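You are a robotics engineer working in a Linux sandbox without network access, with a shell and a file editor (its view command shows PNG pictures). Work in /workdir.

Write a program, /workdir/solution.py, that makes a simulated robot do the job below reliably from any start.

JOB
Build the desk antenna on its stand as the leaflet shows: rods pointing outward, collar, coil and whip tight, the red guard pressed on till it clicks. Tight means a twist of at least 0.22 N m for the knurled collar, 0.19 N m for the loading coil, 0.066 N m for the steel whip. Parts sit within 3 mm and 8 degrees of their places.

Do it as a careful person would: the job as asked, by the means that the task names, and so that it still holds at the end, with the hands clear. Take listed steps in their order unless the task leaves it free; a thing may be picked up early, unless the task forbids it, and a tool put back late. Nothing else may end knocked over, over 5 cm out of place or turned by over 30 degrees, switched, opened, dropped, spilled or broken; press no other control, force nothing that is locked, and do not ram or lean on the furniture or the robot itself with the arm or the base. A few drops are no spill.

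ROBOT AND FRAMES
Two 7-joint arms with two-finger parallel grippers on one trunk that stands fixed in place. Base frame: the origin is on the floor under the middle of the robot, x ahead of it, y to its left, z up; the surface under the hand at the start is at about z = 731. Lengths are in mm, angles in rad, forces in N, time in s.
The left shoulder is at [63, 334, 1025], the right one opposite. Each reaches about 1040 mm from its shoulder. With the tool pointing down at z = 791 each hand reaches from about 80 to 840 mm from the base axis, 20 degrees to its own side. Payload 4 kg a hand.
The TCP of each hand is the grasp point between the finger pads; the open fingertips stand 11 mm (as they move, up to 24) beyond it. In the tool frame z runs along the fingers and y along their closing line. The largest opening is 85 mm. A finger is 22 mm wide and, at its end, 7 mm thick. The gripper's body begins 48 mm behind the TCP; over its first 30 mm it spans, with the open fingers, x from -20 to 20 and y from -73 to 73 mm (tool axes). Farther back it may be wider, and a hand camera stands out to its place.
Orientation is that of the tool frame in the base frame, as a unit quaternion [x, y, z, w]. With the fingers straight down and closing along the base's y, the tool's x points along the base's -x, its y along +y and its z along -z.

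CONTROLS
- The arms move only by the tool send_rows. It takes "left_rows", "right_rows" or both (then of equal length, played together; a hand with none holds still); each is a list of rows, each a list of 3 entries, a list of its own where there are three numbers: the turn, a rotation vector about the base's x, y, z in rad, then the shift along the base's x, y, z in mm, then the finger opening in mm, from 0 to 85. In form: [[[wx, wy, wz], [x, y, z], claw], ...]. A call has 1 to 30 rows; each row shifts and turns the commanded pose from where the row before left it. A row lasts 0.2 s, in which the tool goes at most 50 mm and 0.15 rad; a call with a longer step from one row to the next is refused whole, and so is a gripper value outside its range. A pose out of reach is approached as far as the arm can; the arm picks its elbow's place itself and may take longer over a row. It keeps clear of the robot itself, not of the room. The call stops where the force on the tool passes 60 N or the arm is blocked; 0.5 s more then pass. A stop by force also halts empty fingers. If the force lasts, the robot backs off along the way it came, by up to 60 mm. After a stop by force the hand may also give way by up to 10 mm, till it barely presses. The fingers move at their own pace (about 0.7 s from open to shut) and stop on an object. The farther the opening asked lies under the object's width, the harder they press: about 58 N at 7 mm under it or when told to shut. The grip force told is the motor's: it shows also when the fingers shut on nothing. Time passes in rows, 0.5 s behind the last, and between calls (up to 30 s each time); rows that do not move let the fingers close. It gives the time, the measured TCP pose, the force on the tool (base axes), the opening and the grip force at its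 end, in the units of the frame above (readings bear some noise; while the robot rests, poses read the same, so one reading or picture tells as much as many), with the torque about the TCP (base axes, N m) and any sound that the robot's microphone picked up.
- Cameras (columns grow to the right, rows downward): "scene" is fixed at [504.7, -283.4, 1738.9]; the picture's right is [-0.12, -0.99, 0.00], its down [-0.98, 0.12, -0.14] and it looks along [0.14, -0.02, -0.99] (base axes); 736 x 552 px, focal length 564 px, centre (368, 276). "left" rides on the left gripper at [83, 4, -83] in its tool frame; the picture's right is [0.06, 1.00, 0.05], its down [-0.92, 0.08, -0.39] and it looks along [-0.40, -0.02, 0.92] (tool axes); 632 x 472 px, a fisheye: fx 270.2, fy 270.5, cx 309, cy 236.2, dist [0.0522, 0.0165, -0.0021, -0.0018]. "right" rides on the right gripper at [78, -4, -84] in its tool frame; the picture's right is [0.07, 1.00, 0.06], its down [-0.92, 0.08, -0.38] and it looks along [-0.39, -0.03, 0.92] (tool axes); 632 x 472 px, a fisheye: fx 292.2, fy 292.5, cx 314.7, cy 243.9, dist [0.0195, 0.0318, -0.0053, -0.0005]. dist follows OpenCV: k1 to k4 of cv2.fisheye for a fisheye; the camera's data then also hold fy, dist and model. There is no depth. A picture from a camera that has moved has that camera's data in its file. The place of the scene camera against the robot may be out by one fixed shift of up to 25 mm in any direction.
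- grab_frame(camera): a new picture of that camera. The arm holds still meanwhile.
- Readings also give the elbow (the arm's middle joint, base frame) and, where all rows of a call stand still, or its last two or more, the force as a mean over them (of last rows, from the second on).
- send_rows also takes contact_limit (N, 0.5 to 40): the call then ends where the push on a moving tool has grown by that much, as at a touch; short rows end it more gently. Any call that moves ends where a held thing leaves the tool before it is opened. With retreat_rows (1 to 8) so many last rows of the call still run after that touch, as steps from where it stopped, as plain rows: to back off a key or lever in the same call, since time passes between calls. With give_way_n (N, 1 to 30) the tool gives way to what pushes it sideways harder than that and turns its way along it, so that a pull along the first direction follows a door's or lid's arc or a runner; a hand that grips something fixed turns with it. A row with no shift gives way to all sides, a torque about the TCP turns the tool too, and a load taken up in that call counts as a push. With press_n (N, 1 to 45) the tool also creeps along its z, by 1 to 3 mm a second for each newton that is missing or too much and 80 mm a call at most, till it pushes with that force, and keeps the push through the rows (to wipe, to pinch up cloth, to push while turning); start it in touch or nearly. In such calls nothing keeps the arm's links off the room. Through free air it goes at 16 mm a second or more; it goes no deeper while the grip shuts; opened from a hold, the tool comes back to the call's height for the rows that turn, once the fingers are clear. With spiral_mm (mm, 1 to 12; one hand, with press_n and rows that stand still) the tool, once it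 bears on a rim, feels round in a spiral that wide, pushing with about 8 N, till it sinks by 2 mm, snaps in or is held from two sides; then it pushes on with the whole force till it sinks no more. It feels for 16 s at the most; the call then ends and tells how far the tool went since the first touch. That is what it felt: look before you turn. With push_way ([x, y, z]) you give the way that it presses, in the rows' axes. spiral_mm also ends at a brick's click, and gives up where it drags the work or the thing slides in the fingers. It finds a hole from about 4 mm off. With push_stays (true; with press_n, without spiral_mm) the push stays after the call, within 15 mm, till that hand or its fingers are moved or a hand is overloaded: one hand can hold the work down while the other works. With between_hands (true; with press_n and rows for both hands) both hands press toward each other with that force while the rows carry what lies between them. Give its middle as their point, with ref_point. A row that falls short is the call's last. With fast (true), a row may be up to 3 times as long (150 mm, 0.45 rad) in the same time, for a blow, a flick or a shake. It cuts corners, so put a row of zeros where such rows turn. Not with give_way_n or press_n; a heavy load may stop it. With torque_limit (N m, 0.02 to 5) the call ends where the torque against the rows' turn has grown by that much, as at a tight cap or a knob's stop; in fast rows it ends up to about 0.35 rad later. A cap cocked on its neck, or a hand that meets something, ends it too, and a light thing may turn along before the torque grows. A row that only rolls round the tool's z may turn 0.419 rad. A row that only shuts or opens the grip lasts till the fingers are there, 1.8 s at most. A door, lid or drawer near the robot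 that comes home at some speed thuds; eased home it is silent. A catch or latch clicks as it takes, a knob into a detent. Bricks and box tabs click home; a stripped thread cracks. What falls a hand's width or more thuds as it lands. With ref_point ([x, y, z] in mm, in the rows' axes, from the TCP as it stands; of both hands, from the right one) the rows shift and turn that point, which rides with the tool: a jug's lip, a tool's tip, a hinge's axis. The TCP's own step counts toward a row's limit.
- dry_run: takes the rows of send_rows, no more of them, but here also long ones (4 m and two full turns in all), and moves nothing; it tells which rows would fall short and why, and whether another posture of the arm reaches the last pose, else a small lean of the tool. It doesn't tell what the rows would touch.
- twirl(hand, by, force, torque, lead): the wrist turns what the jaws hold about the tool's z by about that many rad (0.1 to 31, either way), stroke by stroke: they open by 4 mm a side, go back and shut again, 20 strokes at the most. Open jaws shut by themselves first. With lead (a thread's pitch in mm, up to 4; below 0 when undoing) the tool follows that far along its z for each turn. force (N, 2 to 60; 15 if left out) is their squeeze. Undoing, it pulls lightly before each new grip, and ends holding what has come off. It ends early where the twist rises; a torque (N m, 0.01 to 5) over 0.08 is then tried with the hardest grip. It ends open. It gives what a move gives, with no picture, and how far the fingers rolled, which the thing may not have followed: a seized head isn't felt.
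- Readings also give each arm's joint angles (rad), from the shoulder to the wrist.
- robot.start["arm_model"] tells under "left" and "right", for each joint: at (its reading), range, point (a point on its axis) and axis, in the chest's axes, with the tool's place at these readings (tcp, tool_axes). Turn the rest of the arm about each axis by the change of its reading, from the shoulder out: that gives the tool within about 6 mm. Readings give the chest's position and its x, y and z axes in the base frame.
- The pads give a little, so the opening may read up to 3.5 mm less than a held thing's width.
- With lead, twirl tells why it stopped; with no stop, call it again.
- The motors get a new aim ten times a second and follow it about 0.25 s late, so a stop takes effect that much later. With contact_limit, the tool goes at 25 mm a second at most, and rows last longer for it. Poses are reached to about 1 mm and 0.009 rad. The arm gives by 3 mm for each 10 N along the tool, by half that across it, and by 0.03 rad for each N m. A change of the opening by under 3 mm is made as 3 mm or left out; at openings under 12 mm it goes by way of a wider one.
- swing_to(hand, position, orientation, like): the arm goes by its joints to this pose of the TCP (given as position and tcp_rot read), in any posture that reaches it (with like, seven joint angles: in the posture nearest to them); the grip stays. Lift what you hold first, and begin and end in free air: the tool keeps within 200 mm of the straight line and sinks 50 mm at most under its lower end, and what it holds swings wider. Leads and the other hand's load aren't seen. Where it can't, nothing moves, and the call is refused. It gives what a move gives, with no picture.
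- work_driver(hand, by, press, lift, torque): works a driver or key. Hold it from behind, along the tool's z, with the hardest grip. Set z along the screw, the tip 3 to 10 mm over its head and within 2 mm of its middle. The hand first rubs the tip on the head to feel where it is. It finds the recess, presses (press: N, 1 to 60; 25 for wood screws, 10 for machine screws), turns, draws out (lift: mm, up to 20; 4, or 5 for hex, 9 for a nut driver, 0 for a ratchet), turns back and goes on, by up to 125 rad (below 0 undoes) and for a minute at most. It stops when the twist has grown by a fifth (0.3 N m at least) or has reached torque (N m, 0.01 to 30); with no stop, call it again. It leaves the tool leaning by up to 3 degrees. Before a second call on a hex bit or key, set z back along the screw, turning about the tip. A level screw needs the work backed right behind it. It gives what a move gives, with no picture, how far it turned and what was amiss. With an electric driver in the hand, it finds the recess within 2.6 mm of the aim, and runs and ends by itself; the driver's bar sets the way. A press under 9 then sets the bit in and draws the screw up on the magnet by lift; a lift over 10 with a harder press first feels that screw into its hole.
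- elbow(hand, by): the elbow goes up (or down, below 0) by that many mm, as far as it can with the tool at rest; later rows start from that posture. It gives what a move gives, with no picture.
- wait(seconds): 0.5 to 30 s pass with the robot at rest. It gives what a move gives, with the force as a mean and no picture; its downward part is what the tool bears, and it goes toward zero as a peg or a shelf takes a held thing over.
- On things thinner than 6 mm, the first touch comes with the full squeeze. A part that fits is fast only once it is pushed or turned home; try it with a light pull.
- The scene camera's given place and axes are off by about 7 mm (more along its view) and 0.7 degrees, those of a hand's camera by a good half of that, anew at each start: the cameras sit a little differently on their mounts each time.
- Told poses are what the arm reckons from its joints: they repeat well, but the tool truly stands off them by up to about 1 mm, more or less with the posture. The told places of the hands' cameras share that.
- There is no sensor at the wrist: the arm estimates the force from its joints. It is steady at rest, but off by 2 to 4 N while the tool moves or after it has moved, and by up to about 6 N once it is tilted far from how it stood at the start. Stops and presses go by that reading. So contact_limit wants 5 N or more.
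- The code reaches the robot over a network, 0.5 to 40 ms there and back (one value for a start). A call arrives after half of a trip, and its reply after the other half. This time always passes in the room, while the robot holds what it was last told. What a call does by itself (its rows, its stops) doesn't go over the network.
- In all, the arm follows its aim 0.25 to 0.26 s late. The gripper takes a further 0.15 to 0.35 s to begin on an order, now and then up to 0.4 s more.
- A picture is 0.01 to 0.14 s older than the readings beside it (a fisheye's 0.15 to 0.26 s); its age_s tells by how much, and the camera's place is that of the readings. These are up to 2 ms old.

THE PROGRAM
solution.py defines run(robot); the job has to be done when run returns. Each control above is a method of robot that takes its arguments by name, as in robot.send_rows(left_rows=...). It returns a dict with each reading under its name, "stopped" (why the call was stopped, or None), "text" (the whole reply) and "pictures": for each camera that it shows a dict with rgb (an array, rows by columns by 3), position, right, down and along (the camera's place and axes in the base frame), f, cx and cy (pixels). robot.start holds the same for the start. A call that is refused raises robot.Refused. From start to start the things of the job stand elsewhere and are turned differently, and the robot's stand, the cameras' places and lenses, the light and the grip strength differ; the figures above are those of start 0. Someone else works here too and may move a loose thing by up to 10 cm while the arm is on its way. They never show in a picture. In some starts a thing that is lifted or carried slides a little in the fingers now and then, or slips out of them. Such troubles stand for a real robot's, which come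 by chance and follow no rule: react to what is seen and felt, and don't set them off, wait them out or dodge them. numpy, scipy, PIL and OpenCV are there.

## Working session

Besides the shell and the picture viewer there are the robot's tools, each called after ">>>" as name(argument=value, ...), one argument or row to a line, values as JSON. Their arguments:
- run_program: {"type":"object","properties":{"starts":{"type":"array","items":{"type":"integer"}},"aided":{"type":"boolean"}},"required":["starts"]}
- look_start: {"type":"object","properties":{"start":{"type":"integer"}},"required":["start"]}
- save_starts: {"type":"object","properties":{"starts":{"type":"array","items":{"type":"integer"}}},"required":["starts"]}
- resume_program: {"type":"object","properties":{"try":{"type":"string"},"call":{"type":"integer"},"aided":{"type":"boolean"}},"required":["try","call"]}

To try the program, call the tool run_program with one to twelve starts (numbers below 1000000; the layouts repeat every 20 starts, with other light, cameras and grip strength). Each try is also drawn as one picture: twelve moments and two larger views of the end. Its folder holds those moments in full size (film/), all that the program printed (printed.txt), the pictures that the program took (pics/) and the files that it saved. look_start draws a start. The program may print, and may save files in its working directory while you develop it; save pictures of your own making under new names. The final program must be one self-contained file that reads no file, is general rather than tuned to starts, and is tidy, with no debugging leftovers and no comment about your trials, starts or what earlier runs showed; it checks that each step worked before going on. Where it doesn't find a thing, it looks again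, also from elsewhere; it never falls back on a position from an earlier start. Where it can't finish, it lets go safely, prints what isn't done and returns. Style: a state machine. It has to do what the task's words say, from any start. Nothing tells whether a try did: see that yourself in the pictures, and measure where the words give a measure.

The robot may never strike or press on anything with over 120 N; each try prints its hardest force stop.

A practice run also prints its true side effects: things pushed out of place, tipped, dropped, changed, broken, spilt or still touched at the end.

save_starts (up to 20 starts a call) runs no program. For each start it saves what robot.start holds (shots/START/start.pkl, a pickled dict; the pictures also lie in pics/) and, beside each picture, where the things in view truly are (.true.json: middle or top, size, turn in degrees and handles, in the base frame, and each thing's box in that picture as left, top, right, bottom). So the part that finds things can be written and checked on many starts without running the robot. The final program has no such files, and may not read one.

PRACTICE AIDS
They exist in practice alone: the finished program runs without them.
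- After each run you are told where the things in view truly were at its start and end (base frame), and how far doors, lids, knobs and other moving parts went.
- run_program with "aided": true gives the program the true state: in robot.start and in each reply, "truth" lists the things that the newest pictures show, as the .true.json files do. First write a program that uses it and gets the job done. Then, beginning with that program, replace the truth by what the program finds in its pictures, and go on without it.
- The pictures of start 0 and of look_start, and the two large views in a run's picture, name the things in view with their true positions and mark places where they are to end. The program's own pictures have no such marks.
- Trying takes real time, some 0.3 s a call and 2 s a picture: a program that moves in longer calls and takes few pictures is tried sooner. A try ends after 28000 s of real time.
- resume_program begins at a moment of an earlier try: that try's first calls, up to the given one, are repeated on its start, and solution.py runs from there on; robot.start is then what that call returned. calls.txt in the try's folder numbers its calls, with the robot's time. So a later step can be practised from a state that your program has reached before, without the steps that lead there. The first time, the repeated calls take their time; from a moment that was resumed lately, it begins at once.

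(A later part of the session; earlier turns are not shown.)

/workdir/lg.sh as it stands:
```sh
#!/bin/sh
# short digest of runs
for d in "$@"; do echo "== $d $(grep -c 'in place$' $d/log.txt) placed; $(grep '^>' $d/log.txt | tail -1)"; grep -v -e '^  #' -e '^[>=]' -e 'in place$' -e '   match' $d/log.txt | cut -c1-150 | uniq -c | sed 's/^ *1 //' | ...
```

>>> run_program(
  starts=[8,11,2,18,0,12,13,14],
  aided=true,
)

```text
start 8: the program ran to its end; ended at 1347 s after 875 calls; force stops 0; side effects: none; picture: runs/026_start8/film.png
truly, at the start (base frame, mm): antenna stand middle [710.0, -550.0, 817.0], turned -93.0 degrees; copper sleeve middle [662.0, -346.0, 766.0], turned -50.0 degrees; cross hub middle [695.0, -183.0, 751.0], turned 132.0 degrees; radial rod middle [516.0, -693.0, 754.0], turned -110.0 degrees; radial rod middle [578.0, -453.0, 754.0], turned -90.0 degrees; radial rod middle [354.0, -603.0, 754.0], turned -137.0 degrees; radial rod middle [448.0, -383.0, 754.0], turned -119.0 degrees; clamp disc middle [495.0, -216.0, 749.0], turned -109.0 degrees; insulator middle [576.0, -363.0, 751.0], turned 5.0 degrees; knurled collar middle [530.0, -153.0, 749.0], turned -155.0 degrees; loading coil middle [511.0, -387.0, 754.0], turned 90.0 degrees; steel whip middle [689.0, -729.0, 791.0], turned -61.0 degrees; tip guard middle [685.0, -428.0, 749.0], turned -84.0 degrees; radial holder middle [468.0, -634.0, 751.0], turned -94.0 degrees; training pack middle [642.0, -92.0, 785.0], turned -59.0 degrees; power supply middle [536.0, 155.0, 760.0], turned -91.0 degrees
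truly, at the end (base frame, mm): antenna stand middle [618.0, -425.0, 817.0], turned -95.0 degrees; copper sleeve middle [617.0, -425.0, 787.0], turned -59.0 degrees; cross hub middle [617.0, -424.0, 821.0], turned 175.0 degrees; radial rod middle [623.0, -362.0, 828.0], turned 85.0 degrees; radial rod middle [611.0, -486.0, 828.0], turned -95.0 degrees; radial rod middle [679.0, -430.0, 828.0], turned -5.0 degrees; radial rod middle [556.0, -418.0, 829.0], turned 175.0 degrees; clamp disc middle [617.0, -424.0, 847.0], turned 174.0 degrees; insulator middle [618.0, -424.0, 875.0], turned 163.0 degrees; knurled collar middle [618.0, -425.0, 860.0], turned 4.0 degrees; loading coil middle [618.0, -425.0, 907.0], turned 82.0 degrees; steel whip middle [618.0, -425.0, 966.0], turned 35.0 degrees; tip guard middle [618.0, -425.0, 1007.0], turned -103.0 degrees; radial holder middle [468.0, -634.0, 751.0], turned -94.0 degrees; whip holder middle [689.0, -729.0, 751.0], turned -87.0 degrees; power supply middle [536.0, 155.0, 760.0], turned -91.0 degrees
The antenna is built.

start 11: the program ran to its end; ended at 1521 s after 969 calls; force stops 0; side effects: none; picture: runs/026_start11/film.png
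truly, at the start (base frame, mm): antenna stand middle [679.0, -483.0, 827.0], turned 177.0 degrees; copper sleeve middle [494.0, -519.0, 769.0], turned -102.0 degrees; cross hub middle [624.0, -173.0, 751.0], turned -154.0 degrees; radial rod middle [498.0, -281.0, 755.0], turned 76.0 degrees; radial rod middle [343.0, -717.0, 755.0], turned -92.0 degrees; radial rod middle [299.0, -566.0, 755.0], turned 176.0 degrees; radial rod middle [651.0, -686.0, 755.0], turned -115.0 degrees; clamp disc middle [682.0, -308.0, 748.0], turned -73.0 degrees; insulator middle [573.0, -297.0, 751.0], turned 156.0 degrees; knurled collar middle [722.0, -379.0, 748.0], turned -34.0 degrees; loading coil middle [603.0, -385.0, 755.0], turned -2.0 degrees; steel whip middle [576.0, -754.0, 797.0], turned -151.0 degrees; tip guard middle [728.0, -655.0, 748.0], turned 2.0 degrees; training pack middle [628.0, -14.0, 782.0], turned -111.0 degrees; training pack middle [669.0, -29.0, 782.0], turned -111.0 degrees; radial holder middle [515.0, -693.0, 751.0], turned -161.0 degrees
truly, at the end (base frame, mm): antenna stand middle [633.0, -423.0, 827.0], turned 175.0 degrees; copper sleeve middle [633.0, -424.0, 792.0], turned -76.0 degrees; cross hub middle [633.0, -423.0, 832.0], turned 178.0 degrees; radial rod middle [636.0, -352.0, 840.0], turned 88.0 degrees; radial rod middle [631.0, -495.0, 840.0], turned -91.0 degrees; radial rod middle [562.0, -421.0, 840.0], turned 178.0 degrees; radial rod middle [705.0, -426.0, 840.0], turned -2.0 degrees; clamp disc middle [633.0, -424.0, 862.0], turned -30.0 degrees; insulator middle [634.0, -424.0, 894.0], turned 83.0 degrees; knurled collar middle [633.0, -423.0, 877.0], turned -157.0 degrees; loading coil middle [633.0, -423.0, 931.0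], turned -114.0 degrees; steel whip middle [633.0, -423.0, 999.0], turned 94.0 degrees; tip guard middle [632.0, -423.0, 1047.0], turned 107.0 degrees; radial holder middle [515.0, -693.0, 751.0], turned -161.0 degrees; whip holder middle [576.0, -754.0, 751.0], turned -85.0 degrees
The antenna is built.

start 2: the program ran to its end; ended at 1258 s after 873 calls; force stops 0; side effects: none; picture: runs/026_start2/film.png
truly, at the start (base frame, mm): antenna stand middle [497.0, -319.0, 806.0], turned 178.0 degrees; copper sleeve middle [466.0, -523.0, 755.0], turned 121.0 degrees; cross hub middle [782.0, -212.0, 739.0], turned -100.0 degrees; radial rod middle [603.0, -500.0, 742.0], turned -171.0 degrees; radial rod middle [743.0, -574.0, 742.0], turned -87.0 degrees; radial rod middle [650.0, -596.0, 742.0], turned 46.0 degrees; radial rod middle [744.0, -337.0, 742.0], turned -139.0 degrees; clamp disc middle [449.0, -93.0, 737.0], turned -161.0 degrees; insulator middle [777.0, -31.0, 739.0], turned -16.0 degrees; knurled collar middle [554.0, -122.0, 737.0], turned -38.0 degrees; loading coil middle [483.0, -189.0, 742.0], turned 50.0 degrees; steel whip middle [812.0, -543.0, 779.0], turned 62.0 degrees; tip guard middle [698.0, -533.0, 737.0], turned 86.0 degrees; radial holder middle [524.0, -556.0, 739.0], turned -93.0 degrees; training pack middle [597.0, 91.0, 773.0], turned -112.0 degrees; training pack middle [640.0, 74.0, 773.0], turned -112.0 degrees
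truly, at the end (base frame, mm): antenna stand middle [494.0, -314.0, 806.0], turned -179.0 degrees; copper sleeve middle [494.0, -314.0, 775.0], turned -59.0 degrees; cross hub middle [493.0, -314.0, 810.0], turned 0.0 degrees; radial rod middle [493.0, -251.0, 818.0], turned 90.0 degrees; radial rod middle [556.0, -314.0, 817.0], turned 0.0 degrees; radial rod middle [493.0, -377.0, 818.0], turned -90.0 degrees; radial rod middle [431.0, -314.0, 818.0], turned 180.0 degrees; clamp disc middle [494.0, -314.0, 836.0], turned 122.0 degrees; insulator middle [494.0, -314.0, 865.0], turned -13.0 degrees; knurled collar middle [494.0, -314.0, 850.0], turned 61.0 degrees; loading coil middle [494.0, -314.0, 897.0], turned -97.0 degrees; steel whip middle [494.0, -314.0, 957.0], turned -8.0 degrees; tip guard middle [494.0, -314.0, 1000.0], turned -108.0 degrees; radial holder middle [524.0, -556.0, 739.0], turned -93.0 degrees; cooling fan middle [602.0, 299.0, 750.0], turned -124.0 degrees; power supply middle [469.0, 228.0, 748.0], turned -85.0 degrees
The antenna is built.

start 18: the program ran to its end; ended at 1057 s after 582 calls; force stops 0; side effects: none; picture: runs/026_start18/film.png
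truly, at the start (base frame, mm): antenna stand middle [733.0, -341.0, 828.0], turned -115.0 degrees; copper sleeve middle [443.0, -452.0, 772.0], turned 43.0 degrees; cross hub middle [455.0, -361.0, 754.0], turned 156.0 degrees; radial rod middle [528.0, -705.0, 758.0], turned 179.0 degrees; radial rod middle [577.0, -448.0, 758.0], turned 42.0 degrees; radial rod middle [731.0, -558.0, 758.0], turned 176.0 degrees; radial rod middle [554.0, -563.0, 759.0], turned 51.0 degrees; clamp disc middle [781.0, -189.0, 752.0], turned 141.0 degrees; insulator middle [571.0, -354.0, 754.0], turned -87.0 degrees; knurled collar middle [652.0, -596.0, 752.0], turned 145.0 degrees; loading coil middle [503.0, -65.0, 758.0], turned -154.0 degrees; steel whip middle [728.0, -656.0, 799.0], turned -121.0 degrees; tip guard middle [592.0, -246.0, 752.0], turned -99.0 degrees; radial holder middle [550.0, -578.0, 754.0], turned -56.0 degrees; training pack middle [646.0, -9.0, 791.0], turned -121.0 degrees; power supply middle [577.0, 133.0, 763.0], turned -127.0 degrees
truly, at the end (base frame, mm): antenna stand middle [733.0, -341.0, 828.0], turned -115.0 degrees; copper sleeve middle [733.0, -341.0, 794.0], turned 146.0 degrees; cross hub middle [733.0, -341.0, 833.0], turned -26.0 degrees; radial rod middle [671.0, -312.0, 841.0], turned 154.0 degrees; radial rod middle [607.0, -481.0, 752.0], turned 25.0 degrees; radial rod middle [702.0, -403.0, 841.0], turned -117.0 degrees; radial rod middle [795.0, -373.0, 841.0], turned -27.0 degrees; clamp disc middle [781.0, -189.0, 752.0], turned 141.0 degrees; insulator middle [488.0, -361.0, 754.0], turned 79.0 degrees; knurled collar middle [467.0, -649.0, 752.0], turned 145.0 degrees; loading coil middle [503.0, -65.0, 758.0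], turned -154.0 degrees; steel whip middle [728.0, -656.0, 799.0], turned -121.0 degrees; tip guard middle [592.0, -246.0, 752.0], turned -99.0 degrees; radial holder middle [550.0, -578.0, 754.0], turned -56.0 degrees; whip holder middle [728.0, -656.0, 754.0], turned -123.0 degrees; leaflet middle [911.0, -555.0, 871.0], turned -99.0 degrees
Stopped: no way to take hold of the rod. Not done: rod, disc, collar, insulator, coil, whip, guard

start 0: the program ran to its end; ended at 1274 s after 1016 calls; force stops 0; side effects: none; picture: runs/026_start0/film.png
truly, at the start (base frame, mm): antenna stand middle [607.0, -20.0, 817.0], turned 160.0 degrees; copper sleeve middle [654.0, -210.0, 759.0], turned 145.0 degrees; cross hub middle [564.0, -226.0, 741.0], turned -71.0 degrees; radial rod middle [721.0, -549.0, 746.0], turned 38.0 degrees; radial rod middle [801.0, -219.0, 745.0], turned 40.0 degrees; radial rod middle [568.0, -477.0, 745.0], turned -113.0 degrees; radial rod middle [840.0, -332.0, 745.0], turned -11.0 degrees; clamp disc middle [585.0, -338.0, 739.0], turned -58.0 degrees; insulator middle [680.0, -300.0, 741.0], turned -42.0 degrees; knurled collar middle [593.0, -138.0, 739.0], turned 111.0 degrees; loading coil middle [800.0, -422.0, 745.0], turned 120.0 degrees; steel whip middle [850.0, -550.0, 786.0], turned 113.0 degrees; tip guard middle [499.0, -486.0, 739.0], turned 145.0 degrees; training pack middle [647.0, 110.0, 773.0], turned -73.0 degrees; radial holder middle [745.0, -501.0, 741.0], turned -75.0 degrees; training pack middle [690.0, 123.0, 773.0], turned -73.0 degrees
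truly, at the end (base frame, mm): antenna stand middle [605.0, -18.0, 817.0], turned 159.0 degrees; copper sleeve middle [606.0, -17.0, 782.0], turned 34.0 degrees; cross hub middle [605.0, -17.0, 821.0], turned 158.0 degrees; radial rod middle [670.0, -45.0, 830.0], turned -23.0 degrees; radial rod middle [633.0, 48.0, 830.0], turned 67.0 degrees; radial rod middle [539.0, 10.0, 830.0], turned 158.0 degrees; radial rod middle [578.0, -82.0, 830.0], turned -113.0 degrees; clamp disc middle [606.0, -17.0, 851.0], turned 144.0 degrees; insulator middle [605.0, -18.0, 883.0], turned 172.0 degrees; knurled collar middle [605.0, -18.0, 866.0], turned -133.0 degrees; loading coil middle [606.0, -18.0, 919.0], turned 146.0 degrees; steel whip middle [606.0, -18.0, 987.0], turned 42.0 degrees; tip guard middle [606.0, -18.0, 1034.0], turned -82.0 degrees; power supply middle [565.0, 244.0, 748.0], turned -55.0 degrees; radial holder middle [745.0, -501.0, 741.0], turned -75.0 degrees; capacitor middle [676.0, 260.0, 750.0], turned -46.0 degrees
The antenna is built.

start 12: the program ran to its end; ended at 1145 s after 721 calls; force stops 0; side effects: none; picture: runs/026_start12/film.png
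truly, at the start (base frame, mm): antenna stand middle [602.0, -389.0, 814.0], turned -84.0 degrees; copper sleeve middle [470.0, -255.0, 760.0], turned -74.0 degrees; cross hub middle [731.0, -177.0, 744.0], turned 16.0 degrees; radial rod middle [767.0, -402.0, 748.0], turned 59.0 degrees; radial rod middle [515.0, -575.0, 748.0], turned 103.0 degrees; radial rod middle [386.0, -352.0, 748.0], turned 117.0 degrees; radial rod middle [588.0, -749.0, 748.0], turned -113.0 degrees; clamp disc middle [511.0, -141.0, 742.0], turned -61.0 degrees; insulator middle [551.0, -249.0, 744.0], turned 166.0 degrees; knurled collar middle [746.0, -115.0, 742.0], turned -161.0 degrees; loading coil middle [701.0, -622.0, 748.0], turned -80.0 degrees; steel whip middle [752.0, -598.0, 786.0], turned 118.0 degrees; tip guard middle [680.0, -126.0, 742.0], turned -69.0 degrees; radial holder middle [544.0, -584.0, 744.0], turned -49.0 degrees; power supply middle [514.0, 159.0, 752.0], turned -137.0 degrees; training pack middle [646.0, 86.0, 778.0], turned -141.0 degrees
truly, at the end (base frame, mm): antenna stand middle [598.0, -385.0, 814.0], turned -87.0 degrees; copper sleeve middle [598.0, -385.0, 782.0], turned 95.0 degrees; cross hub middle [597.0, -385.0, 818.0], turned 2.0 degrees; radial rod middle [663.0, -382.0, 826.0], turned 2.0 degrees; radial rod middle [532.0, -387.0, 826.0], turned -178.0 degrees; radial rod middle [601.0, -450.0, 826.0], turned -86.0 degrees; radial rod middle [595.0, -319.0, 826.0], turned 92.0 degrees; clamp disc middle [598.0, -384.0, 846.0], turned 166.0 degrees; insulator middle [597.0, -384.0, 875.0], turned -14.0 degrees; knurled collar middle [598.0, -385.0, 859.0], turned -92.0 degrees; loading coil middle [598.0, -385.0, 909.0], turned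 -124.0 degrees; steel whip middle [598.0, -385.0, 971.0], turned 66.0 degrees; tip guard middle [598.0, -385.0, 1015.0], turned 109.0 degrees; radial holder middle [544.0, -584.0, 744.0], turned -49.0 degrees; power supply middle [514.0, 159.0, 752.0], turned -137.0 degrees
The antenna is built.

start 13: the program ran to its end; ended at 1193 s after 785 calls; force stops 0; side effects: none; picture: runs/026_start13/film.png
truly, at the start (base frame, mm): antenna stand middle [482.0, -269.0, 815.0], turned 68.0 degrees; copper sleeve middle [626.0, -388.0, 762.0], turned 159.0 degrees; cross hub middle [688.0, -526.0, 746.0], turned -47.0 degrees; radial rod middle [466.0, -545.0, 750.0], turned 163.0 degrees; radial rod middle [507.0, -460.0, 750.0], turned 96.0 degrees; radial rod middle [498.0, -620.0, 750.0], turned -7.0 degrees; radial rod middle [520.0, -781.0, 750.0], turned 75.0 degrees; clamp disc middle [707.0, -456.0, 744.0], turned 76.0 degrees; insulator middle [623.0, -220.0, 746.0], turned 39.0 degrees; knurled collar middle [629.0, -159.0, 744.0], turned -158.0 degrees; loading coil middle [761.0, -327.0, 750.0], turned -84.0 degrees; steel whip middle [658.0, -748.0, 787.0], turned -124.0 degrees; tip guard middle [316.0, -497.0, 744.0], turned -65.0 degrees; training pack middle [637.0, -29.0, 780.0], turned -116.0 degrees; training pack middle [677.0, -49.0, 780.0], turned -116.0 degrees; training pack middle [718.0, -69.0, 780.0], turned -116.0 degrees
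truly, at the end (base frame, mm): antenna stand middle [481.0, -268.0, 815.0], turned 68.0 degrees; copper sleeve middle [481.0, -269.0, 783.0], turned -25.0 degrees; cross hub middle [481.0, -268.0, 819.0], turned 69.0 degrees; radial rod middle [421.0, -244.0, 827.0], turned 159.0 degrees; radial rod middle [504.0, -208.0, 827.0], turned 68.0 degrees; radial rod middle [540.0, -292.0, 826.0], turned -21.0 degrees; radial rod middle [457.0, -327.0, 827.0], turned -112.0 degrees; clamp disc middle [482.0, -268.0, 846.0], turned 97.0 degrees; insulator middle [482.0, -269.0, 874.0], turned -49.0 degrees; knurled collar middle [481.0, -268.0, 859.0], turned -32.0 degrees; loading coil middle [481.0, -268.0, 908.0], turned -7.0 degrees; steel whip middle [481.0, -268.0, 969.0], turned -128.0 degrees; tip guard middle [481.0, -269.0, 1012.0], turned -108.0 degrees; radial holder middle [626.0, -631.0, 747.0], turned -156.0 degrees
The antenna is built.

start 14: the program ran to its end; ended at 924 s after 533 calls; force stops 0; side effects: none; picture: runs/026_start14/film.png
truly, at the start (base frame, mm): antenna stand middle [656.0, -274.0, 804.0], turned -96.0 degrees; copper sleeve middle [819.0, -246.0, 751.0], turned -143.0 degrees; cross hub middle [448.0, -236.0, 735.0], turned -63.0 degrees; radial rod middle [728.0, -690.0, 739.0], turned 25.0 degrees; radial rod middle [718.0, -499.0, 739.0], turned -6.0 degrees; radial rod middle [551.0, -388.0, 739.0], turned -105.0 degrees; radial rod middle [421.0, -589.0, 739.0], turned 121.0 degrees; clamp disc middle [709.0, -61.0, 733.0], turned 72.0 degrees; insulator middle [650.0, -415.0, 735.0], turned -78.0 degrees; knurled collar middle [609.0, -95.0, 733.0], turned 65.0 degrees; loading coil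 middle [604.0, -169.0, 739.0], turned 2.0 degrees; steel whip middle [834.0, -574.0, 777.0], turned 88.0 degrees; tip guard middle [565.0, -8.0, 733.0], turned 49.0 degrees; radial holder middle [561.0, -569.0, 735.0], turned -115.0 degrees; training pack middle [679.0, 90.0, 768.0], turned -107.0 degrees; power supply middle [551.0, 245.0, 742.0], turned -52.0 degrees
truly, at the end (base frame, mm): antenna stand middle [656.0, -274.0, 804.0], turned -96.0 degrees; copper sleeve middle [656.0, -275.0, 773.0], turned -168.0 degrees; cross hub middle [656.0, -274.0, 809.0], turned 84.0 degrees; radial rod middle [663.0, -209.0, 817.0], turned 84.0 degrees; radial rod middle [715.0, -525.0, 733.0], turned -8.0 degrees; radial rod middle [648.0, -340.0, 817.0], turned -96.0 degrees; radial rod middle [591.0, -268.0, 817.0], turned 174.0 degrees; clamp disc middle [709.0, -61.0, 733.0], turned 72.0 degrees; insulator middle [496.0, -463.0, 735.0], turned -79.0 degrees; knurled collar middle [609.0, -95.0, 733.0], turned 65.0 degrees; loading coil middle [604.0, -169.0, 739.0], turned 2.0 degrees; steel whip middle [834.0, -574.0, 777.0], turned 88.0 degrees; tip guard middle [565.0, -8.0, 733.0], turned 49.0 degrees; radial holder middle [561.0, -569.0, 735.0], turned -115.0 degrees; power supply middle [551.0, 245.0, 742.0], turned -52.0 degrees; cooling fan middle [657.0, 247.0, 745.0], turned -54.0 degrees
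Stopped: no way to take hold of the rod. Not done: rod, disc, collar, insulator, coil, whip, guard
```

```bash
cd /workdir; N=16 ./lg.sh runs/026*
```

```text
== runs/026_start0 12 placed; > withdraw guard call 1013 cpu 90 wall 2149
hub, pick: the hub is no longer where it was
! SLID guard call 1006 [0.3 0.4 2.1] t1
The antenna is built.
== runs/026_start11 12 placed; > withdraw guard call 967 cpu 197 wall 2358
sleeve, pick: the disc is no longer where it was
The antenna is built.
== runs/026_start12 12 placed; > withdraw guard call 719 cpu 119 wall 1725
! SLID sleeve call 133 [ 1.1  1.7 -0.4] t0
! SLID rod call 171 [1.2 1.8 0.5] t0
! SLID rod call 213 [1.1 2.  0.7] t0
! SLID disc call 267 [-0.9  1.8 -0.3] t0
! SLID collar call 288 [0.3 1.9 0.9] t0
! SLID insulator call 412 [-0.1  1.6 -1.3] t0
! SLID coil call 472 [2.  1.2 0.4] t0
! SLID whip call 584 [ 2.   0.8 -0.3] t1
! SLID guard call 689 [ 1.5  2.2 -0.9] t1
The antenna is built.
== runs/026_start13 12 placed; > withdraw guard call 783 cpu 97 wall 2107
sleeve, choose: the coil is no longer where it was
The antenna is built.
== runs/026_start14 5 placed; > withdraw rod call 531 cpu 191 wall 944
! SLID hub call 91 [ 0.6 -0.8 -3. ] t2
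! SLID rod call 120 [ -48.3   12.6 -161.9] t90
rod, carry: the part slipped out of the fingers
rod, pick: the part slipped out of the fingers
! SLID rod call 204 [ 0.7 -0.1 -3.6] t1
! SLID rod call 225 [-25.8  13.6 -69.8] t90
rod, set_down: the part slipped out of the fingers
rod, pick: the part slipped out of the fingers
     11 rod, choose: no way to take hold of the rod
Stopped: no way to take hold of the rod. Not done: rod, disc, collar, insulator, coil, whip, guard
== runs/026_start18 5 placed; > withdraw rod call 580 cpu 248 wall 1088
sleeve, pick: the part slipped out of the fingers
sleeve, pick: the sleeve is no longer where it was
hub, pick: the arm was stopped: stopped in row 4 (right hand): the held thing left the tool; the commanded pose is now the measured one
! SLID hub call 234 [-0.3 -0.3 22.3] t0
! SLID rod call 310 [  29.5  -32.6 -135.8] t90
rod, carry: the part slipped out of the fingers
     11 rod, choose: no way to take hold of the rod
Stopped: no way to take hold of the rod. Not done: rod, disc, collar, insulator, coil, whip, guard
== runs/026_start2 12 placed; > withdraw guard call 871 cpu 79 wall 2316
The antenna is built.
== runs/026_start8 12 placed; > withdraw guard call 873 cpu 121 wall 1994
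sleeve, pick: the part slipped out of the fingers
! SLID rod call 204 [  -8.8  -14.2 -194.3] t11
rod, carry: the part slipped out of the fingers
! SLID rod call 234 [-0.3 -0.1 -3.4] t4
! SLID rod call 258 [-0.1  0.1 -3.1] t10
! SLID collar call 510 [ 0.6 -2.1 -0.9] t0
The antenna is built.
```

```bash
cd /workdir && cat src/c_kit.py src/h_plan.py
```

```text
# ---------------------------------------------------------------- the kit

ALONG_ROD = Pose(21.0 * EZ, turn(90 * DEG * EY))
SOCKETS = [21.5 * level(i * 90 * DEG) for i in range(4)]


def centred_box(x, y, z0, z1, colour=None, at=np.zeros(3), sharp=True):
    return Box(at + [-x / 2, -y / 2, z0], at + [x / 2, y / 2, z1], colour, sharp)


@dataclass(frozen=True, eq=False)
class Kind:
    name: str
    folds: int              # how many turns about its axis look the same; 0 for a round thing
    colour: str             # the blob that it makes in a picture: its colour,
    height: float           # the height of its middle
    size: float             # and its radius
    shape: Shape


STAND = Kind('stand', 4, 'black', 20, 60, Shape(
    [Cone(0, 19, 60, colour='black'), Cone(19, 22, 60, 57, 'black', rims=(1,)), Cone(22, 76, 11, rims=(1,)),
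     centred_box(14.5, 14.5, 76, 92), Cone(92, 131, 4.8, rims=()), Cone(131, 161.5, 2.8, rims=(1,))], step=3.0))
SLEEVE = Kind('sleeve', 0, 'copper', 28, 20, Shape(
    [Cone(0, 52, 15.5, colour='copper')], [Cone(0, 50.5, 11.7), Cone(50.5, 52, 11.7, 13.4, rims=(1,))]))
HUB = Kind('hub', 4, 'blue', 11, 27, Shape(
    [centred_box(64, 20.8, 0, 18, 'blue'), centred_box(20.8, 64, 0, 18, 'blue'),
     centred_box(28, 28, 0, 18, 'blue', sharp=False)],
    [centred_box(15.2, 15.2, 0, 18), *(centred_box(15, 15, 4, 17.2, at=at) for at in SOCKETS),
     *(centred_box(18, 18, 17.2, 18, at=at, sharp=False) for at in SOCKETS)]))
ROD = Kind('rod', 1, 'yellow', 15, 11, Shape(
    [centred_box(14, 14, 0, 26, 'yellow'), Cone(7, 16, 3.3, colour='yellow', rims=(1,), frame=ALONG_ROD),
     Cone(16, 88.5, 1.6, rims=(), frame=ALONG_ROD), Cone(88.5, 98.3, 2.5, colour='black', frame=ALONG_ROD)]))
DISC = Kind('disc', 0, 'pale', 8, 27, Shape(
    [Cone(0, 7.8, 27, colour='pale'), Cone(7.8, 14, 12.8, colour='pale')], [Cone(0, 14, 5.3)]))
COLLAR = Kind('collar', 0, 'yellow', 9, 15, Shape([Cone(0, 14, 14.7, colour='yellow')], [Cone(0, 14, 5.3)]))
INSULATOR = Kind('insulator', 0, 'pale', 15, 12, Shape(
    [Cone(0, 18, 12, colour='pale')], [Cone(0, 16.7, 3.5), Cone(16.7, 18, 3.5, 5, rims=())]))
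COIL = Kind('coil', 0, 'wound', 22, 15, Shape(
    [Cone(0, 8, 13, colour='black', rims=(0,)), Cone(8, 36, 13, colour='wound', rims=()),
     Cone(36, 41, 13, colour='black', rims=(1,)), Cone(41, 44, 13, 8.5, 'black', rims=(1,)),
     Cone(44, 51, 2.5, rims=(1,))], [Cone(0, 10, 3.5, rims=(0,))], step=1.4))
WHIP = Kind('whip', 0, 'steel', 17, 11, Shape(
    [Cone(0, 30, 8), Cone(30, 36, 8, 2.3, rims=()), Cone(36, 92, 2.3, rims=(1,))]))
HOLDER = Kind('whip holder', 0, 'grey', 6, 24, Shape(
    [Cone(0, 6, 24, colour='grey'), Cone(6, 19, 11, colour='grey')]))
WHIP_IN_HOLDER = Pose(6.0 * EZ)
FULL_HOLDER = Kind('whip in its holder', 0, 'grey', 6, 24, Shape(
    [*HOLDER.shape.solids, *(Cone(*s.z, *s.r, rims=s.rims, frame=WHIP_IN_HOLDER) for s in WHIP.shape.solids)]))
GUARD = Kind('guard', 0, 'red', 9, 9, Shape(
    [Cone(0, 15.3, 7, colour='red', rims=(0,)), Cone(15.3, 18, 7, 4.2, 'red', rims=(1,))],
    [Cone(0, 10, 2.8, rims=(0,))], step=1.0))


@dataclass(eq=False)
class Thing:
    kind: Kind
    pose: Pose


# ---------------------------------------------------------------- choosing a hold

@dataclass(frozen=True, eq=False)
class Grip:
    """A place on a part that the pads can take, at the nominal size."""
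    centre: tuple
    width: float
    floor: float = 0.0      # the pads stay above this height on the part while it is mounted
    leans: tuple = ()       # least and most angle in degrees of the fingers to its axis for mounting
    axes: tuple = ()        # the lines on which the fingers can close; any, if the part is round


GRIPS = {
    SLEEVE: [Grip((0, 0, 41), 31, 20, (30, 45)), Grip((0, 0, 11), 31), Grip((6, 0, 26), 52, axes=(EZ,))],
    HUB: [Grip((0, 0, 11), 64, 1.5, (25, 45), (EX, EY)), Grip((4, 0, 5), 64, axes=(EY,))],
    ROD: [Grip((4.5, 0, 22), 14, 15.7, (0, 35), (EY,)), Grip((0, 0, 15), 14, axes=(EY,)), Grip((4, 0, 4), 14, axes=(EY,)),
          Grip((4, 4, 13), 26, axes=(EZ,)), Grip((4, -4, 13), 26, axes=(EZ,))],
    DISC: [Grip((0, 0, 6), 54, 1, (0, 30)), Grip((0, 0, 3), 54)],
    COLLAR: [Grip((0, 0, 9), 29.5, 2, (0, 0)), Grip((0, 0, 10.5), 29.5), Grip((8, 0, 7), 14, axes=(EZ,))],
    INSULATOR: [Grip((0, 0, 12), 24, 2.5, (0, 35)), Grip((0, 0, 14), 24), Grip((6, 0, 9), 18, axes=(EZ,))],
    COIL: [Grip((0, 0, 24), 25.7, 6, (0, 20)), Grip((0, 0, 35), 25.7), Grip((0, 0, 8), 25.7), Grip((0, 0, 25.5), 51, axes=(EZ,))],
    WHIP: [Grip((0, 0, 25), 16, 8, (0, 35)), Grip((0, 0, 8), 16), Grip((0, 0, 50), 4.6), Grip((0, 0, 80), 4.6)],
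    GUARD: [Grip((0, 0, 9), 14, -20, (0, 90)), Grip((0, 0, 4), 14), Grip((0, 0, 9), 18, axes=(EZ,))],
}
HOVER = 45.0                # how high the hand waits over a part, and how high it lifts it
STEEPEST = 66 * DEG         # the most that the hand leans at the table


@dataclass(frozen=True, eq=False)
class Plan:
    cost: float
    hold: Pose              # the tool in the part's frame
    width: float
    opening: float
    targets: list           # poses of the part that will do
    tipped: Pose            # where the closing pads bring the part, in its own frame


def hold_axes(thing, grip):
    """The tool's axes, in a thing's frame, with which it can come at a grip from above."""
    up = thing.pose.R[2]
    if grip.axes:
        lines = [side * axis for axis in grip.axes for side in (-1, 1)]
    elif abs(up[2]) > 0.97:
        lines = [level(angle * DEG) for angle in range(0, 360, 15)]
    else:
        lines = [level(bearing(up) + (side + off) * DEG) for side in (-90, 90) for off in (0, -15, 15)]
    for closing in lines:
        first = -EZ if abs(closing[2]) < 0.9 else -EX
        for pitch in np.arange(0, 360, 5) * DEG:
            fingers = first * math.cos(pitch) + np.cross(closing, first) * math.sin(pitch)
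            if -fingers @ up > math.cos(STEEPEST):
                yield np.column_stack([np.cross(closing, fingers), closing, fingers])


def deepest_hold(centre, width, R, floors):
    """The hold that covers a grip's centre best with the pads above some planes, and by how much it does."""
    aside = np.arange(-7.0, 8.0)
    depth = np.full(len(aside), 11.0)
    for normal, height in floors:
        x, y, z = normal @ R
        room = centre @ normal + aside * x - 11 * abs(x) - (width / 2 + 12) * abs(y) - height
        depth = np.minimum(depth, room / max(-z, 1e-3))
    cover = np.minimum(depth, 11 - abs(aside))
    best = (cover - 0.2 * abs(aside)).argmax()
    return Pose(centre + R @ [aside[best], 0, depth[best] - fingertip(width)], R), cover[best]


def centred(hold, planned):
    """A hold as it is once the closing pads have pushed the part to their middle and squared it."""
    centre = planned(fingertip(20) * EZ)
    hold = hold.turned(turn_onto(hold.R[:, 1], planned.R[:, 1]), centre)
    return hold.shifted(planned.R[:, 1] * ((centre - hold.p) @ planned.R[:, 1]))


def column_costs(tools, rise, opening, obstacles):
    """The cost of coming straight down onto each tool pose from a height."""
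    costs = np.maximum(strain(tools), strain([tool.shifted(rise * EZ) for tool in tools]))
    usable = np.flatnonzero(np.isfinite(costs))
    if len(usable):
        heights = np.linspace(0, rise, 2 + int(rise / 22))
        gaps = obstacles.clearance([tools[i].shifted(h * EZ) for i in usable for h in heights], opening)
        costs[usable] += excess(gaps.reshape(len(usable), -1).min(1), 9, 0.8)
    return costs


def placings(hold, targets, rise, opening, obstacles):
    """The targets that can be reached with a hold, with their costs, the best first."""
    tools = [target * hold for target in targets]
    later = np.arange(len(tools)) // 24 * 0.4
    easiest = np.argsort(strain(tools) + later)[:40]
    costs = column_costs([tools[i] for i in easiest], rise, opening, obstacles) + later[easiest]
    return [(costs[i], targets[easiest[i]]) for i in np.argsort(costs) if np.isfinite(costs[i])]


def best_plan(thing, targets, rise, mounting, obstacles, scale, shunned, tipped=Pose(np.zeros(3))):
    """The cheapest way to hold a thing both where it lies and at one of some targets; None if there is none."""
    thing, hull = Thing(thing.kind, thing.pose * tipped), thing.kind.shape.hull * scale
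    itself = Obstacles(hull, -np.inf)
    up, up_then = thing.pose.R[2], targets[0].R[2]
    foot = (hull @ up).min() + 13.5 * scale * (thing.kind is WHIP and up[2] > 0.9)      # over the rim of its holder
    options = []
    for rank, grip in enumerate(GRIPS[thing.kind]):
        if mounting and not grip.leans:
            continue
        least, most = np.array(grip.leans) * DEG if mounting else (0, STEEPEST)
        floors = [(up, foot + 1.6), (up_then, grip.floor * scale if mounting else (hull @ up_then).min() + 2)]
        width, holds, costs = grip.width * scale, [], []
        for R in hold_axes(thing, grip):
            lean, lean_then = (math.acos(np.clip(-R[:, 2] @ u, -1, 1)) for u in (up, up_then))
            if least - 0.01 < lean_then < most + 0.01:
                hold, cover = deepest_hold(np.array(grip.centre) * scale, width, R, floors)
                if cover > 0.5 and itself.gaps(hold(HAND_BODY[None, :, :3]), HAND_BODY[:, 3])[0] > 1.5:
                    tried = sum(length(turn_vector(R @ other.R.T)) < 0.3 for other in shunned)
                    holds.append(hold)
                    costs.append(3 * lean ** 2 + 3 * lean_then ** 2 + 12 * abs(R[:, 1] @ up)
                                 + 0.6 * float(excess(cover, 5, 0.5)) + 8 * tried + rank + 12 * (width < 6))
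        for spare, penalty in ((16, 0), (8, 3)) if holds else ():
            opening = min(width + spare, OPEN)
            here = column_costs([thing.pose * hold for hold in holds], HOVER, opening, obstacles)
            options += [Plan(a + b + penalty, hold, width, opening, targets, tipped)
                        for a, b, hold in zip(costs, here, holds) if np.isfinite(b)]
    best, known = None, {}
    for option in sorted(options, key=lambda plan: plan.cost):
        if best and option.cost >= best.cost:
            break
        hold = option.hold
        alike = thing.kind.folds == 0 and abs(up_then[2]) > 0.9
        key = tuple(np.round([*hold.R[2], hold.p[2]] if alike else [*hold.R.ravel(), *hold.p], 2))
        if key not in known:
            known[key] = min([np.inf, *(cost for cost, _ in placings(hold, targets, rise, option.width + 8, obstacles))])
        if option.cost + known[key] < (best.cost if best else np.inf):
            best = replace(option, cost=option.cost + known[key])
    return best
```

```bash
cd /workdir && cat dev.py; cat t18.py; cat t33.py
```

```text
import os
os.environ['OMP_NUM_THREADS']=os.environ['OPENBLAS_NUM_THREADS']='1'
from prod import *
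import pickle,glob,time,sys
np.set_printoptions(suppress=True,precision=2,linewidth=170)
NAMES={'antenna stand':STAND,'copper sleeve':SLEEVE,'cross hub':HUB,'radial rod':ROD,'clamp disc':DISC,'knurled collar':COLLAR,'insulator':INSULATOR,'loading coil':COIL,'steel whip':WHIP,'tip guard':GUARD}
def loadview(f,bench):
    p,l=pickle.load(open(f,'rb'))[:2]
    v=View(p,Pose(np.array(l['right_position']),Rotation.from_quat(l['right_tcp_rot']).as_matrix()),l['right_grip_width'],bench); v.name=f.split('/')[-1][:-4]; return v
def views_of(run,bench,pat='*'): return [loadview(f,bench) for f in sorted(glob.glob(f'runs/{run}/p*_{pat}.pkl'))]
def truth_things(T):
    st=[t for t in T if t['name']=='antenna stand'][0]; Z=st['foot_top_z'][0]; s=st['size'][2]/162; out=[]
    for t in T:
        k=NAMES.get(t['name'])
        if not k: continue
        c=np.array(t['centre'],float); R=turn(EZ*t['yaw']*DEG)
        if t['tilt']>45: R=R@turn(EY*90*DEG); p=c-R[:,2]*k.shape.high[2]*s/2; p[2]=Z+k.shape.high[0]*s
        else:
            p=np.array([c[0],c[1],Z+(6*s if k is WHIP else 0)])
            if k is ROD: p-=45*s*R[:,0]
        out.append(Thing(k,Pose(p,R)))
    return out,Z,s
def overlay(v,things,centre,half,size=300,dots=True):
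    c=v.project(np.array(centre)); h=half*v.focal[0]/length(centre-v.camera.p); k=size/2/h
    M=np.array([[k,0,size/2-k*c[0]],[0,k,size/2-k*c[1]]]); im=cv2.warpAffine(np.clip(v.rgb,0,255).astype(np.uint8),M,(size,size),flags=cv2.INTER_CUBIC)
    for t in things if dots else ():
        for u in v.edges(t)[1]:
            q=M@[*u,1]; cv2.circle(im,(int(q[0]*16),int(q[1]*16)),14,(0,255,0),-1,cv2.LINE_AA,4)
    return im
def sheet(f,ims,cols):
    ims=list(ims); ims+=[ims[0]*0]*(-len(ims)%cols)
    cv2.imwrite(f,np.vstack([np.hstack(ims[i:i+cols]) for i in range(0,len(ims),cols)])[...,::-1])
KINDS={k.name:k for k in (*NAMES.values(),HOLDER)}
def cal(n):
    (p,R,z,s),th=pickle.load(open(f'v/cal{n}.pkl','rb')); b=Bench(Pose(p,R),z,s)
    return b,[Thing(KINDS[k],Pose(p,R)) for k,p,R in th],views_of(f'011_start{n}',b)
def rectify(v,frame,ra,rb,ppm,gain=1,grid=10):
    u=np.arange(ra[0],ra[1],1/ppm);w=np.arange(rb[1],rb[0],-1/ppm)
    X=frame(np.stack([*np.meshgrid(u,w),np.zeros((len(w),len(u)))],-1))
    im=np.clip(gain*sample(v.rgb,v.project(X)),0,255).astype(np.uint8)
    if grid:
        for g in range(int(np.ceil(ra[0]/grid))*grid,int(ra[1]),grid): im[::5,int(round((g-ra[0])*ppm))]=(0,255,255) if g else (255,0,0)
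        for g in range(int(np.floor(rb[1]/grid))*grid,int(rb[0]),-grid): im[int(round((rb[1]-g)*ppm)),::5]=(0,255,255) if g else (255,0,0)
    return im
class Run:
    def __init__(s,name):
        s.dir='runs/'+name; s.calls=[]; f=open(s.dir+'/replies.pkl','rb')
        while True:
            try: s.calls.append(pickle.load(f))
            except Exception: break
        import re; m=re.search(r"^RESUME='.*/(\d+)_",open(s.dir+'/solution.py').read(),re.M); s.off=int(m.group(1)) if m else 0
        s.calls=[None]*s.off+s.calls
        g=[i for i,c in enumerate(s.calls) if c and c[0]=='grab_frame']; fs=sorted(glob.glob(s.dir+'/pics/*_right.png'),key=lambda f:int(f.split('/')[-1].split('_')[0]))
        s.pics=dict(zip(g,fs[len(fs)-len(g):]))
    def state(s,n):
        fs=sorted(glob.glob(s.dir+'/snap/*.pkl'),key=lambda f:(int(f.split('/')[-1].split('_')[0]),os.path.getmtime(f))); f=[f for f in fs if int(f.split('/')[-1].split('_')[0])<=n][-1]
        class U(pickle.Unpickler):
            def persistent_load(u,i): return globals()[i]
        d,things,asked=U(open(f,'rb')).load()
        class R: start=[c for c in s.calls[:n+1] if c and 'right_position' in c[2]][-1][2]
        R.dry_run=lambda *a,**k:{}
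        B=Builder(R()); vars(B.bench).update(vars(d.pop('bench'))); vars(B).update(d); B.room.things=things; B.arm.asked=asked
        z=np.load(s.dir+'/snap/room.npz'); B.room.clutter,B.room.bare=z['c'],z['b']; return B
    def view(s,n,bench):
        p=dict(s.calls[n][2]['pictures']['right']); p['rgb']=cv2.imread(s.pics[n])[...,::-1]
        l=[c for c in s.calls[:n+1] if c and 'right_position' in c[2]][-1][2]
        return View(p,Pose(np.array(l['right_position']),Rotation.from_quat(l['right_tcp_rot']).as_matrix()),l['right_grip_width'],bench)
    def truth(s,n):
        T=list(s.calls[n][2].get('truth') or [])
        for c in s.calls[:n][::-1]:
            if c and any(t['name']=='antenna stand' for t in T): break
            if c: T+=[t for t in c[2].get('truth') or [] if t['name']=='antenna stand']
        return T
def whole(v,things=(),k=1.0):
    im=np.clip(v.rgb,0,255).astype(np.uint8); im=cv2.resize(im,None,fx=k,fy=k,interpolation=cv2.INTER_AREA)
    for t in things:
        for u in v.edges(t)[1]: cv2.circle(im,(int(u[0]*16*k),int(u[1]*16*k)),8,(0,255,0),-1,cv2.LINE_AA,4)
    return im
from dev import *
rng=np.random.default_rng(int(sys.argv[1])); which=sys.argv[2].split(','); reps=int(sys.argv[3])
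runs={n:Run(f'014_start{n}') for n in (1,2,3,4,5,7,9,10)}
UP={(0,0,1):'Z',(0,0,-1):'-Z',(1,0,0):'X',(0,1,0):'Y',(0,-1,0):'-Y'}
def scene(kind):
    n=rng.choice(list(runs)); R=runs[n]
    first=min(int(os.path.basename(f).split('_')[0]) for f in glob.glob(R.dir+'/snap/*_pick.pkl'))
    B=R.state(first); B.unsure=[]; B.mounted=[]; B.shunned=[]; B.put_aside=[]
    idx=rng.choice([i for i,s in enumerate(STEPS) if s.kind is kind])
    for s in STEPS[:idx]:
        t=[x for x in B.loose if x.kind is s.kind][0]; S=B.seats(s); t.pose=S[rng.integers(len(S))]; B.loose.remove(t); B.mounted.append(t)
    B.hemmed_in=lambda:[]
    return n,B,[x for x in B.loose if x.kind is kind][0]
def chain(B,t):
    out=[]
    for x in [x for x in B.loose if x.kind is t.kind and x is not t]: B.loose.remove(x)
    for i in range(6):
        try: B.choose()
        except Trouble: return out+['FAIL']
        p=B.plan; out.append(f"{'' if B.part is t else B.part.kind.name[:4]+':'}{'M' if B.mounting else UP.get(tuple(np.round(p.targets[0].R[2]).astype(int)))}{p.cost:.0f}")
        if B.mounting: return out
        B.hold=p.hold; B.part.pose=B.best_place(p.targets,HOVER); B.hold=None; B.put_aside.append(B.part)
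    return out+['LOOP']
if __name__=='__main__':
  for name in which:
    kind=KINDS[name]
    for up in rests(kind):
        line=[]
        for r in range(reps):
            n,B,t=scene(kind); ob=B.room.obstacles(t); was=t.pose.p.copy()
            while True:
                u=rng.uniform(); xy=was*u+(1-u)*B.stand.pose.p+rng.normal(0,45,3)
                t.pose=resting(kind,up,rng.uniform(0,6.28),B.bench).shifted(xy*[1,1,0])
                if ob.tree.query(B.room.surface(t))[0].min()>3 and length((xy-B.stand.pose.p)[:2])>60 and B.room.distance_to(B.room.at_height(B.room.bare,0))[tuple(np.round((xy[:2]-B.room.grid[0,0])/4).astype(int))]<1: break
            gap=ob.tree.query(middle_of(t,B.bench))[0]
            info=f"s{n} r{length((xy-SHOULDER)[:2]):.0f} d{length((xy-B.stand.pose.p)[:2]):.0f} g{gap:.0f}"
            c=chain(B,t); line.append('>'.join(c)+(f'({info})' if c[-1] in('FAIL','LOOP') else ''))
        print(name,UP[tuple(up.astype(int))],' | '.join(line),flush=True)
from dev import *
R=Run(sys.argv[1]); B=R.state(int(sys.argv[2])); part,plan=B.part,B.plan
goal=(part.pose*plan.tipped*plan.hold).shifted(HOVER*EZ); ob=B.room.obstacles(); arm=B.arm; start=arm.tool
print('start',start.p,round(arm.spin/DEG),lean_of(start)/DEG,arm.width,'goal',goal.p,round(spin_of(goal)/DEG),lean_of(goal)/DEG,plan.opening,'stand',B.stand.pose.p)
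op=(arm.width,plan.opening); print('ends',ob.clearance([start,goal],op,airborne=True),ob.clearance([goal],plan.opening,airborne=True))
print('column',ob.clearance([goal.shifted(h*EZ) for h in range(0,200,15)],op,airborne=True).round())
for path in list(routes(start,arm.spin,goal,48))[::2]:
    b=least_bend(*postures([start,*path])[1:]); g=ob.clearance([start,*path],op,airborne=True); print(len(path),'bend',b.min().round(2),'gap',g.min().round(1),g.argmin(),path[g.argmin()-1].p)
```

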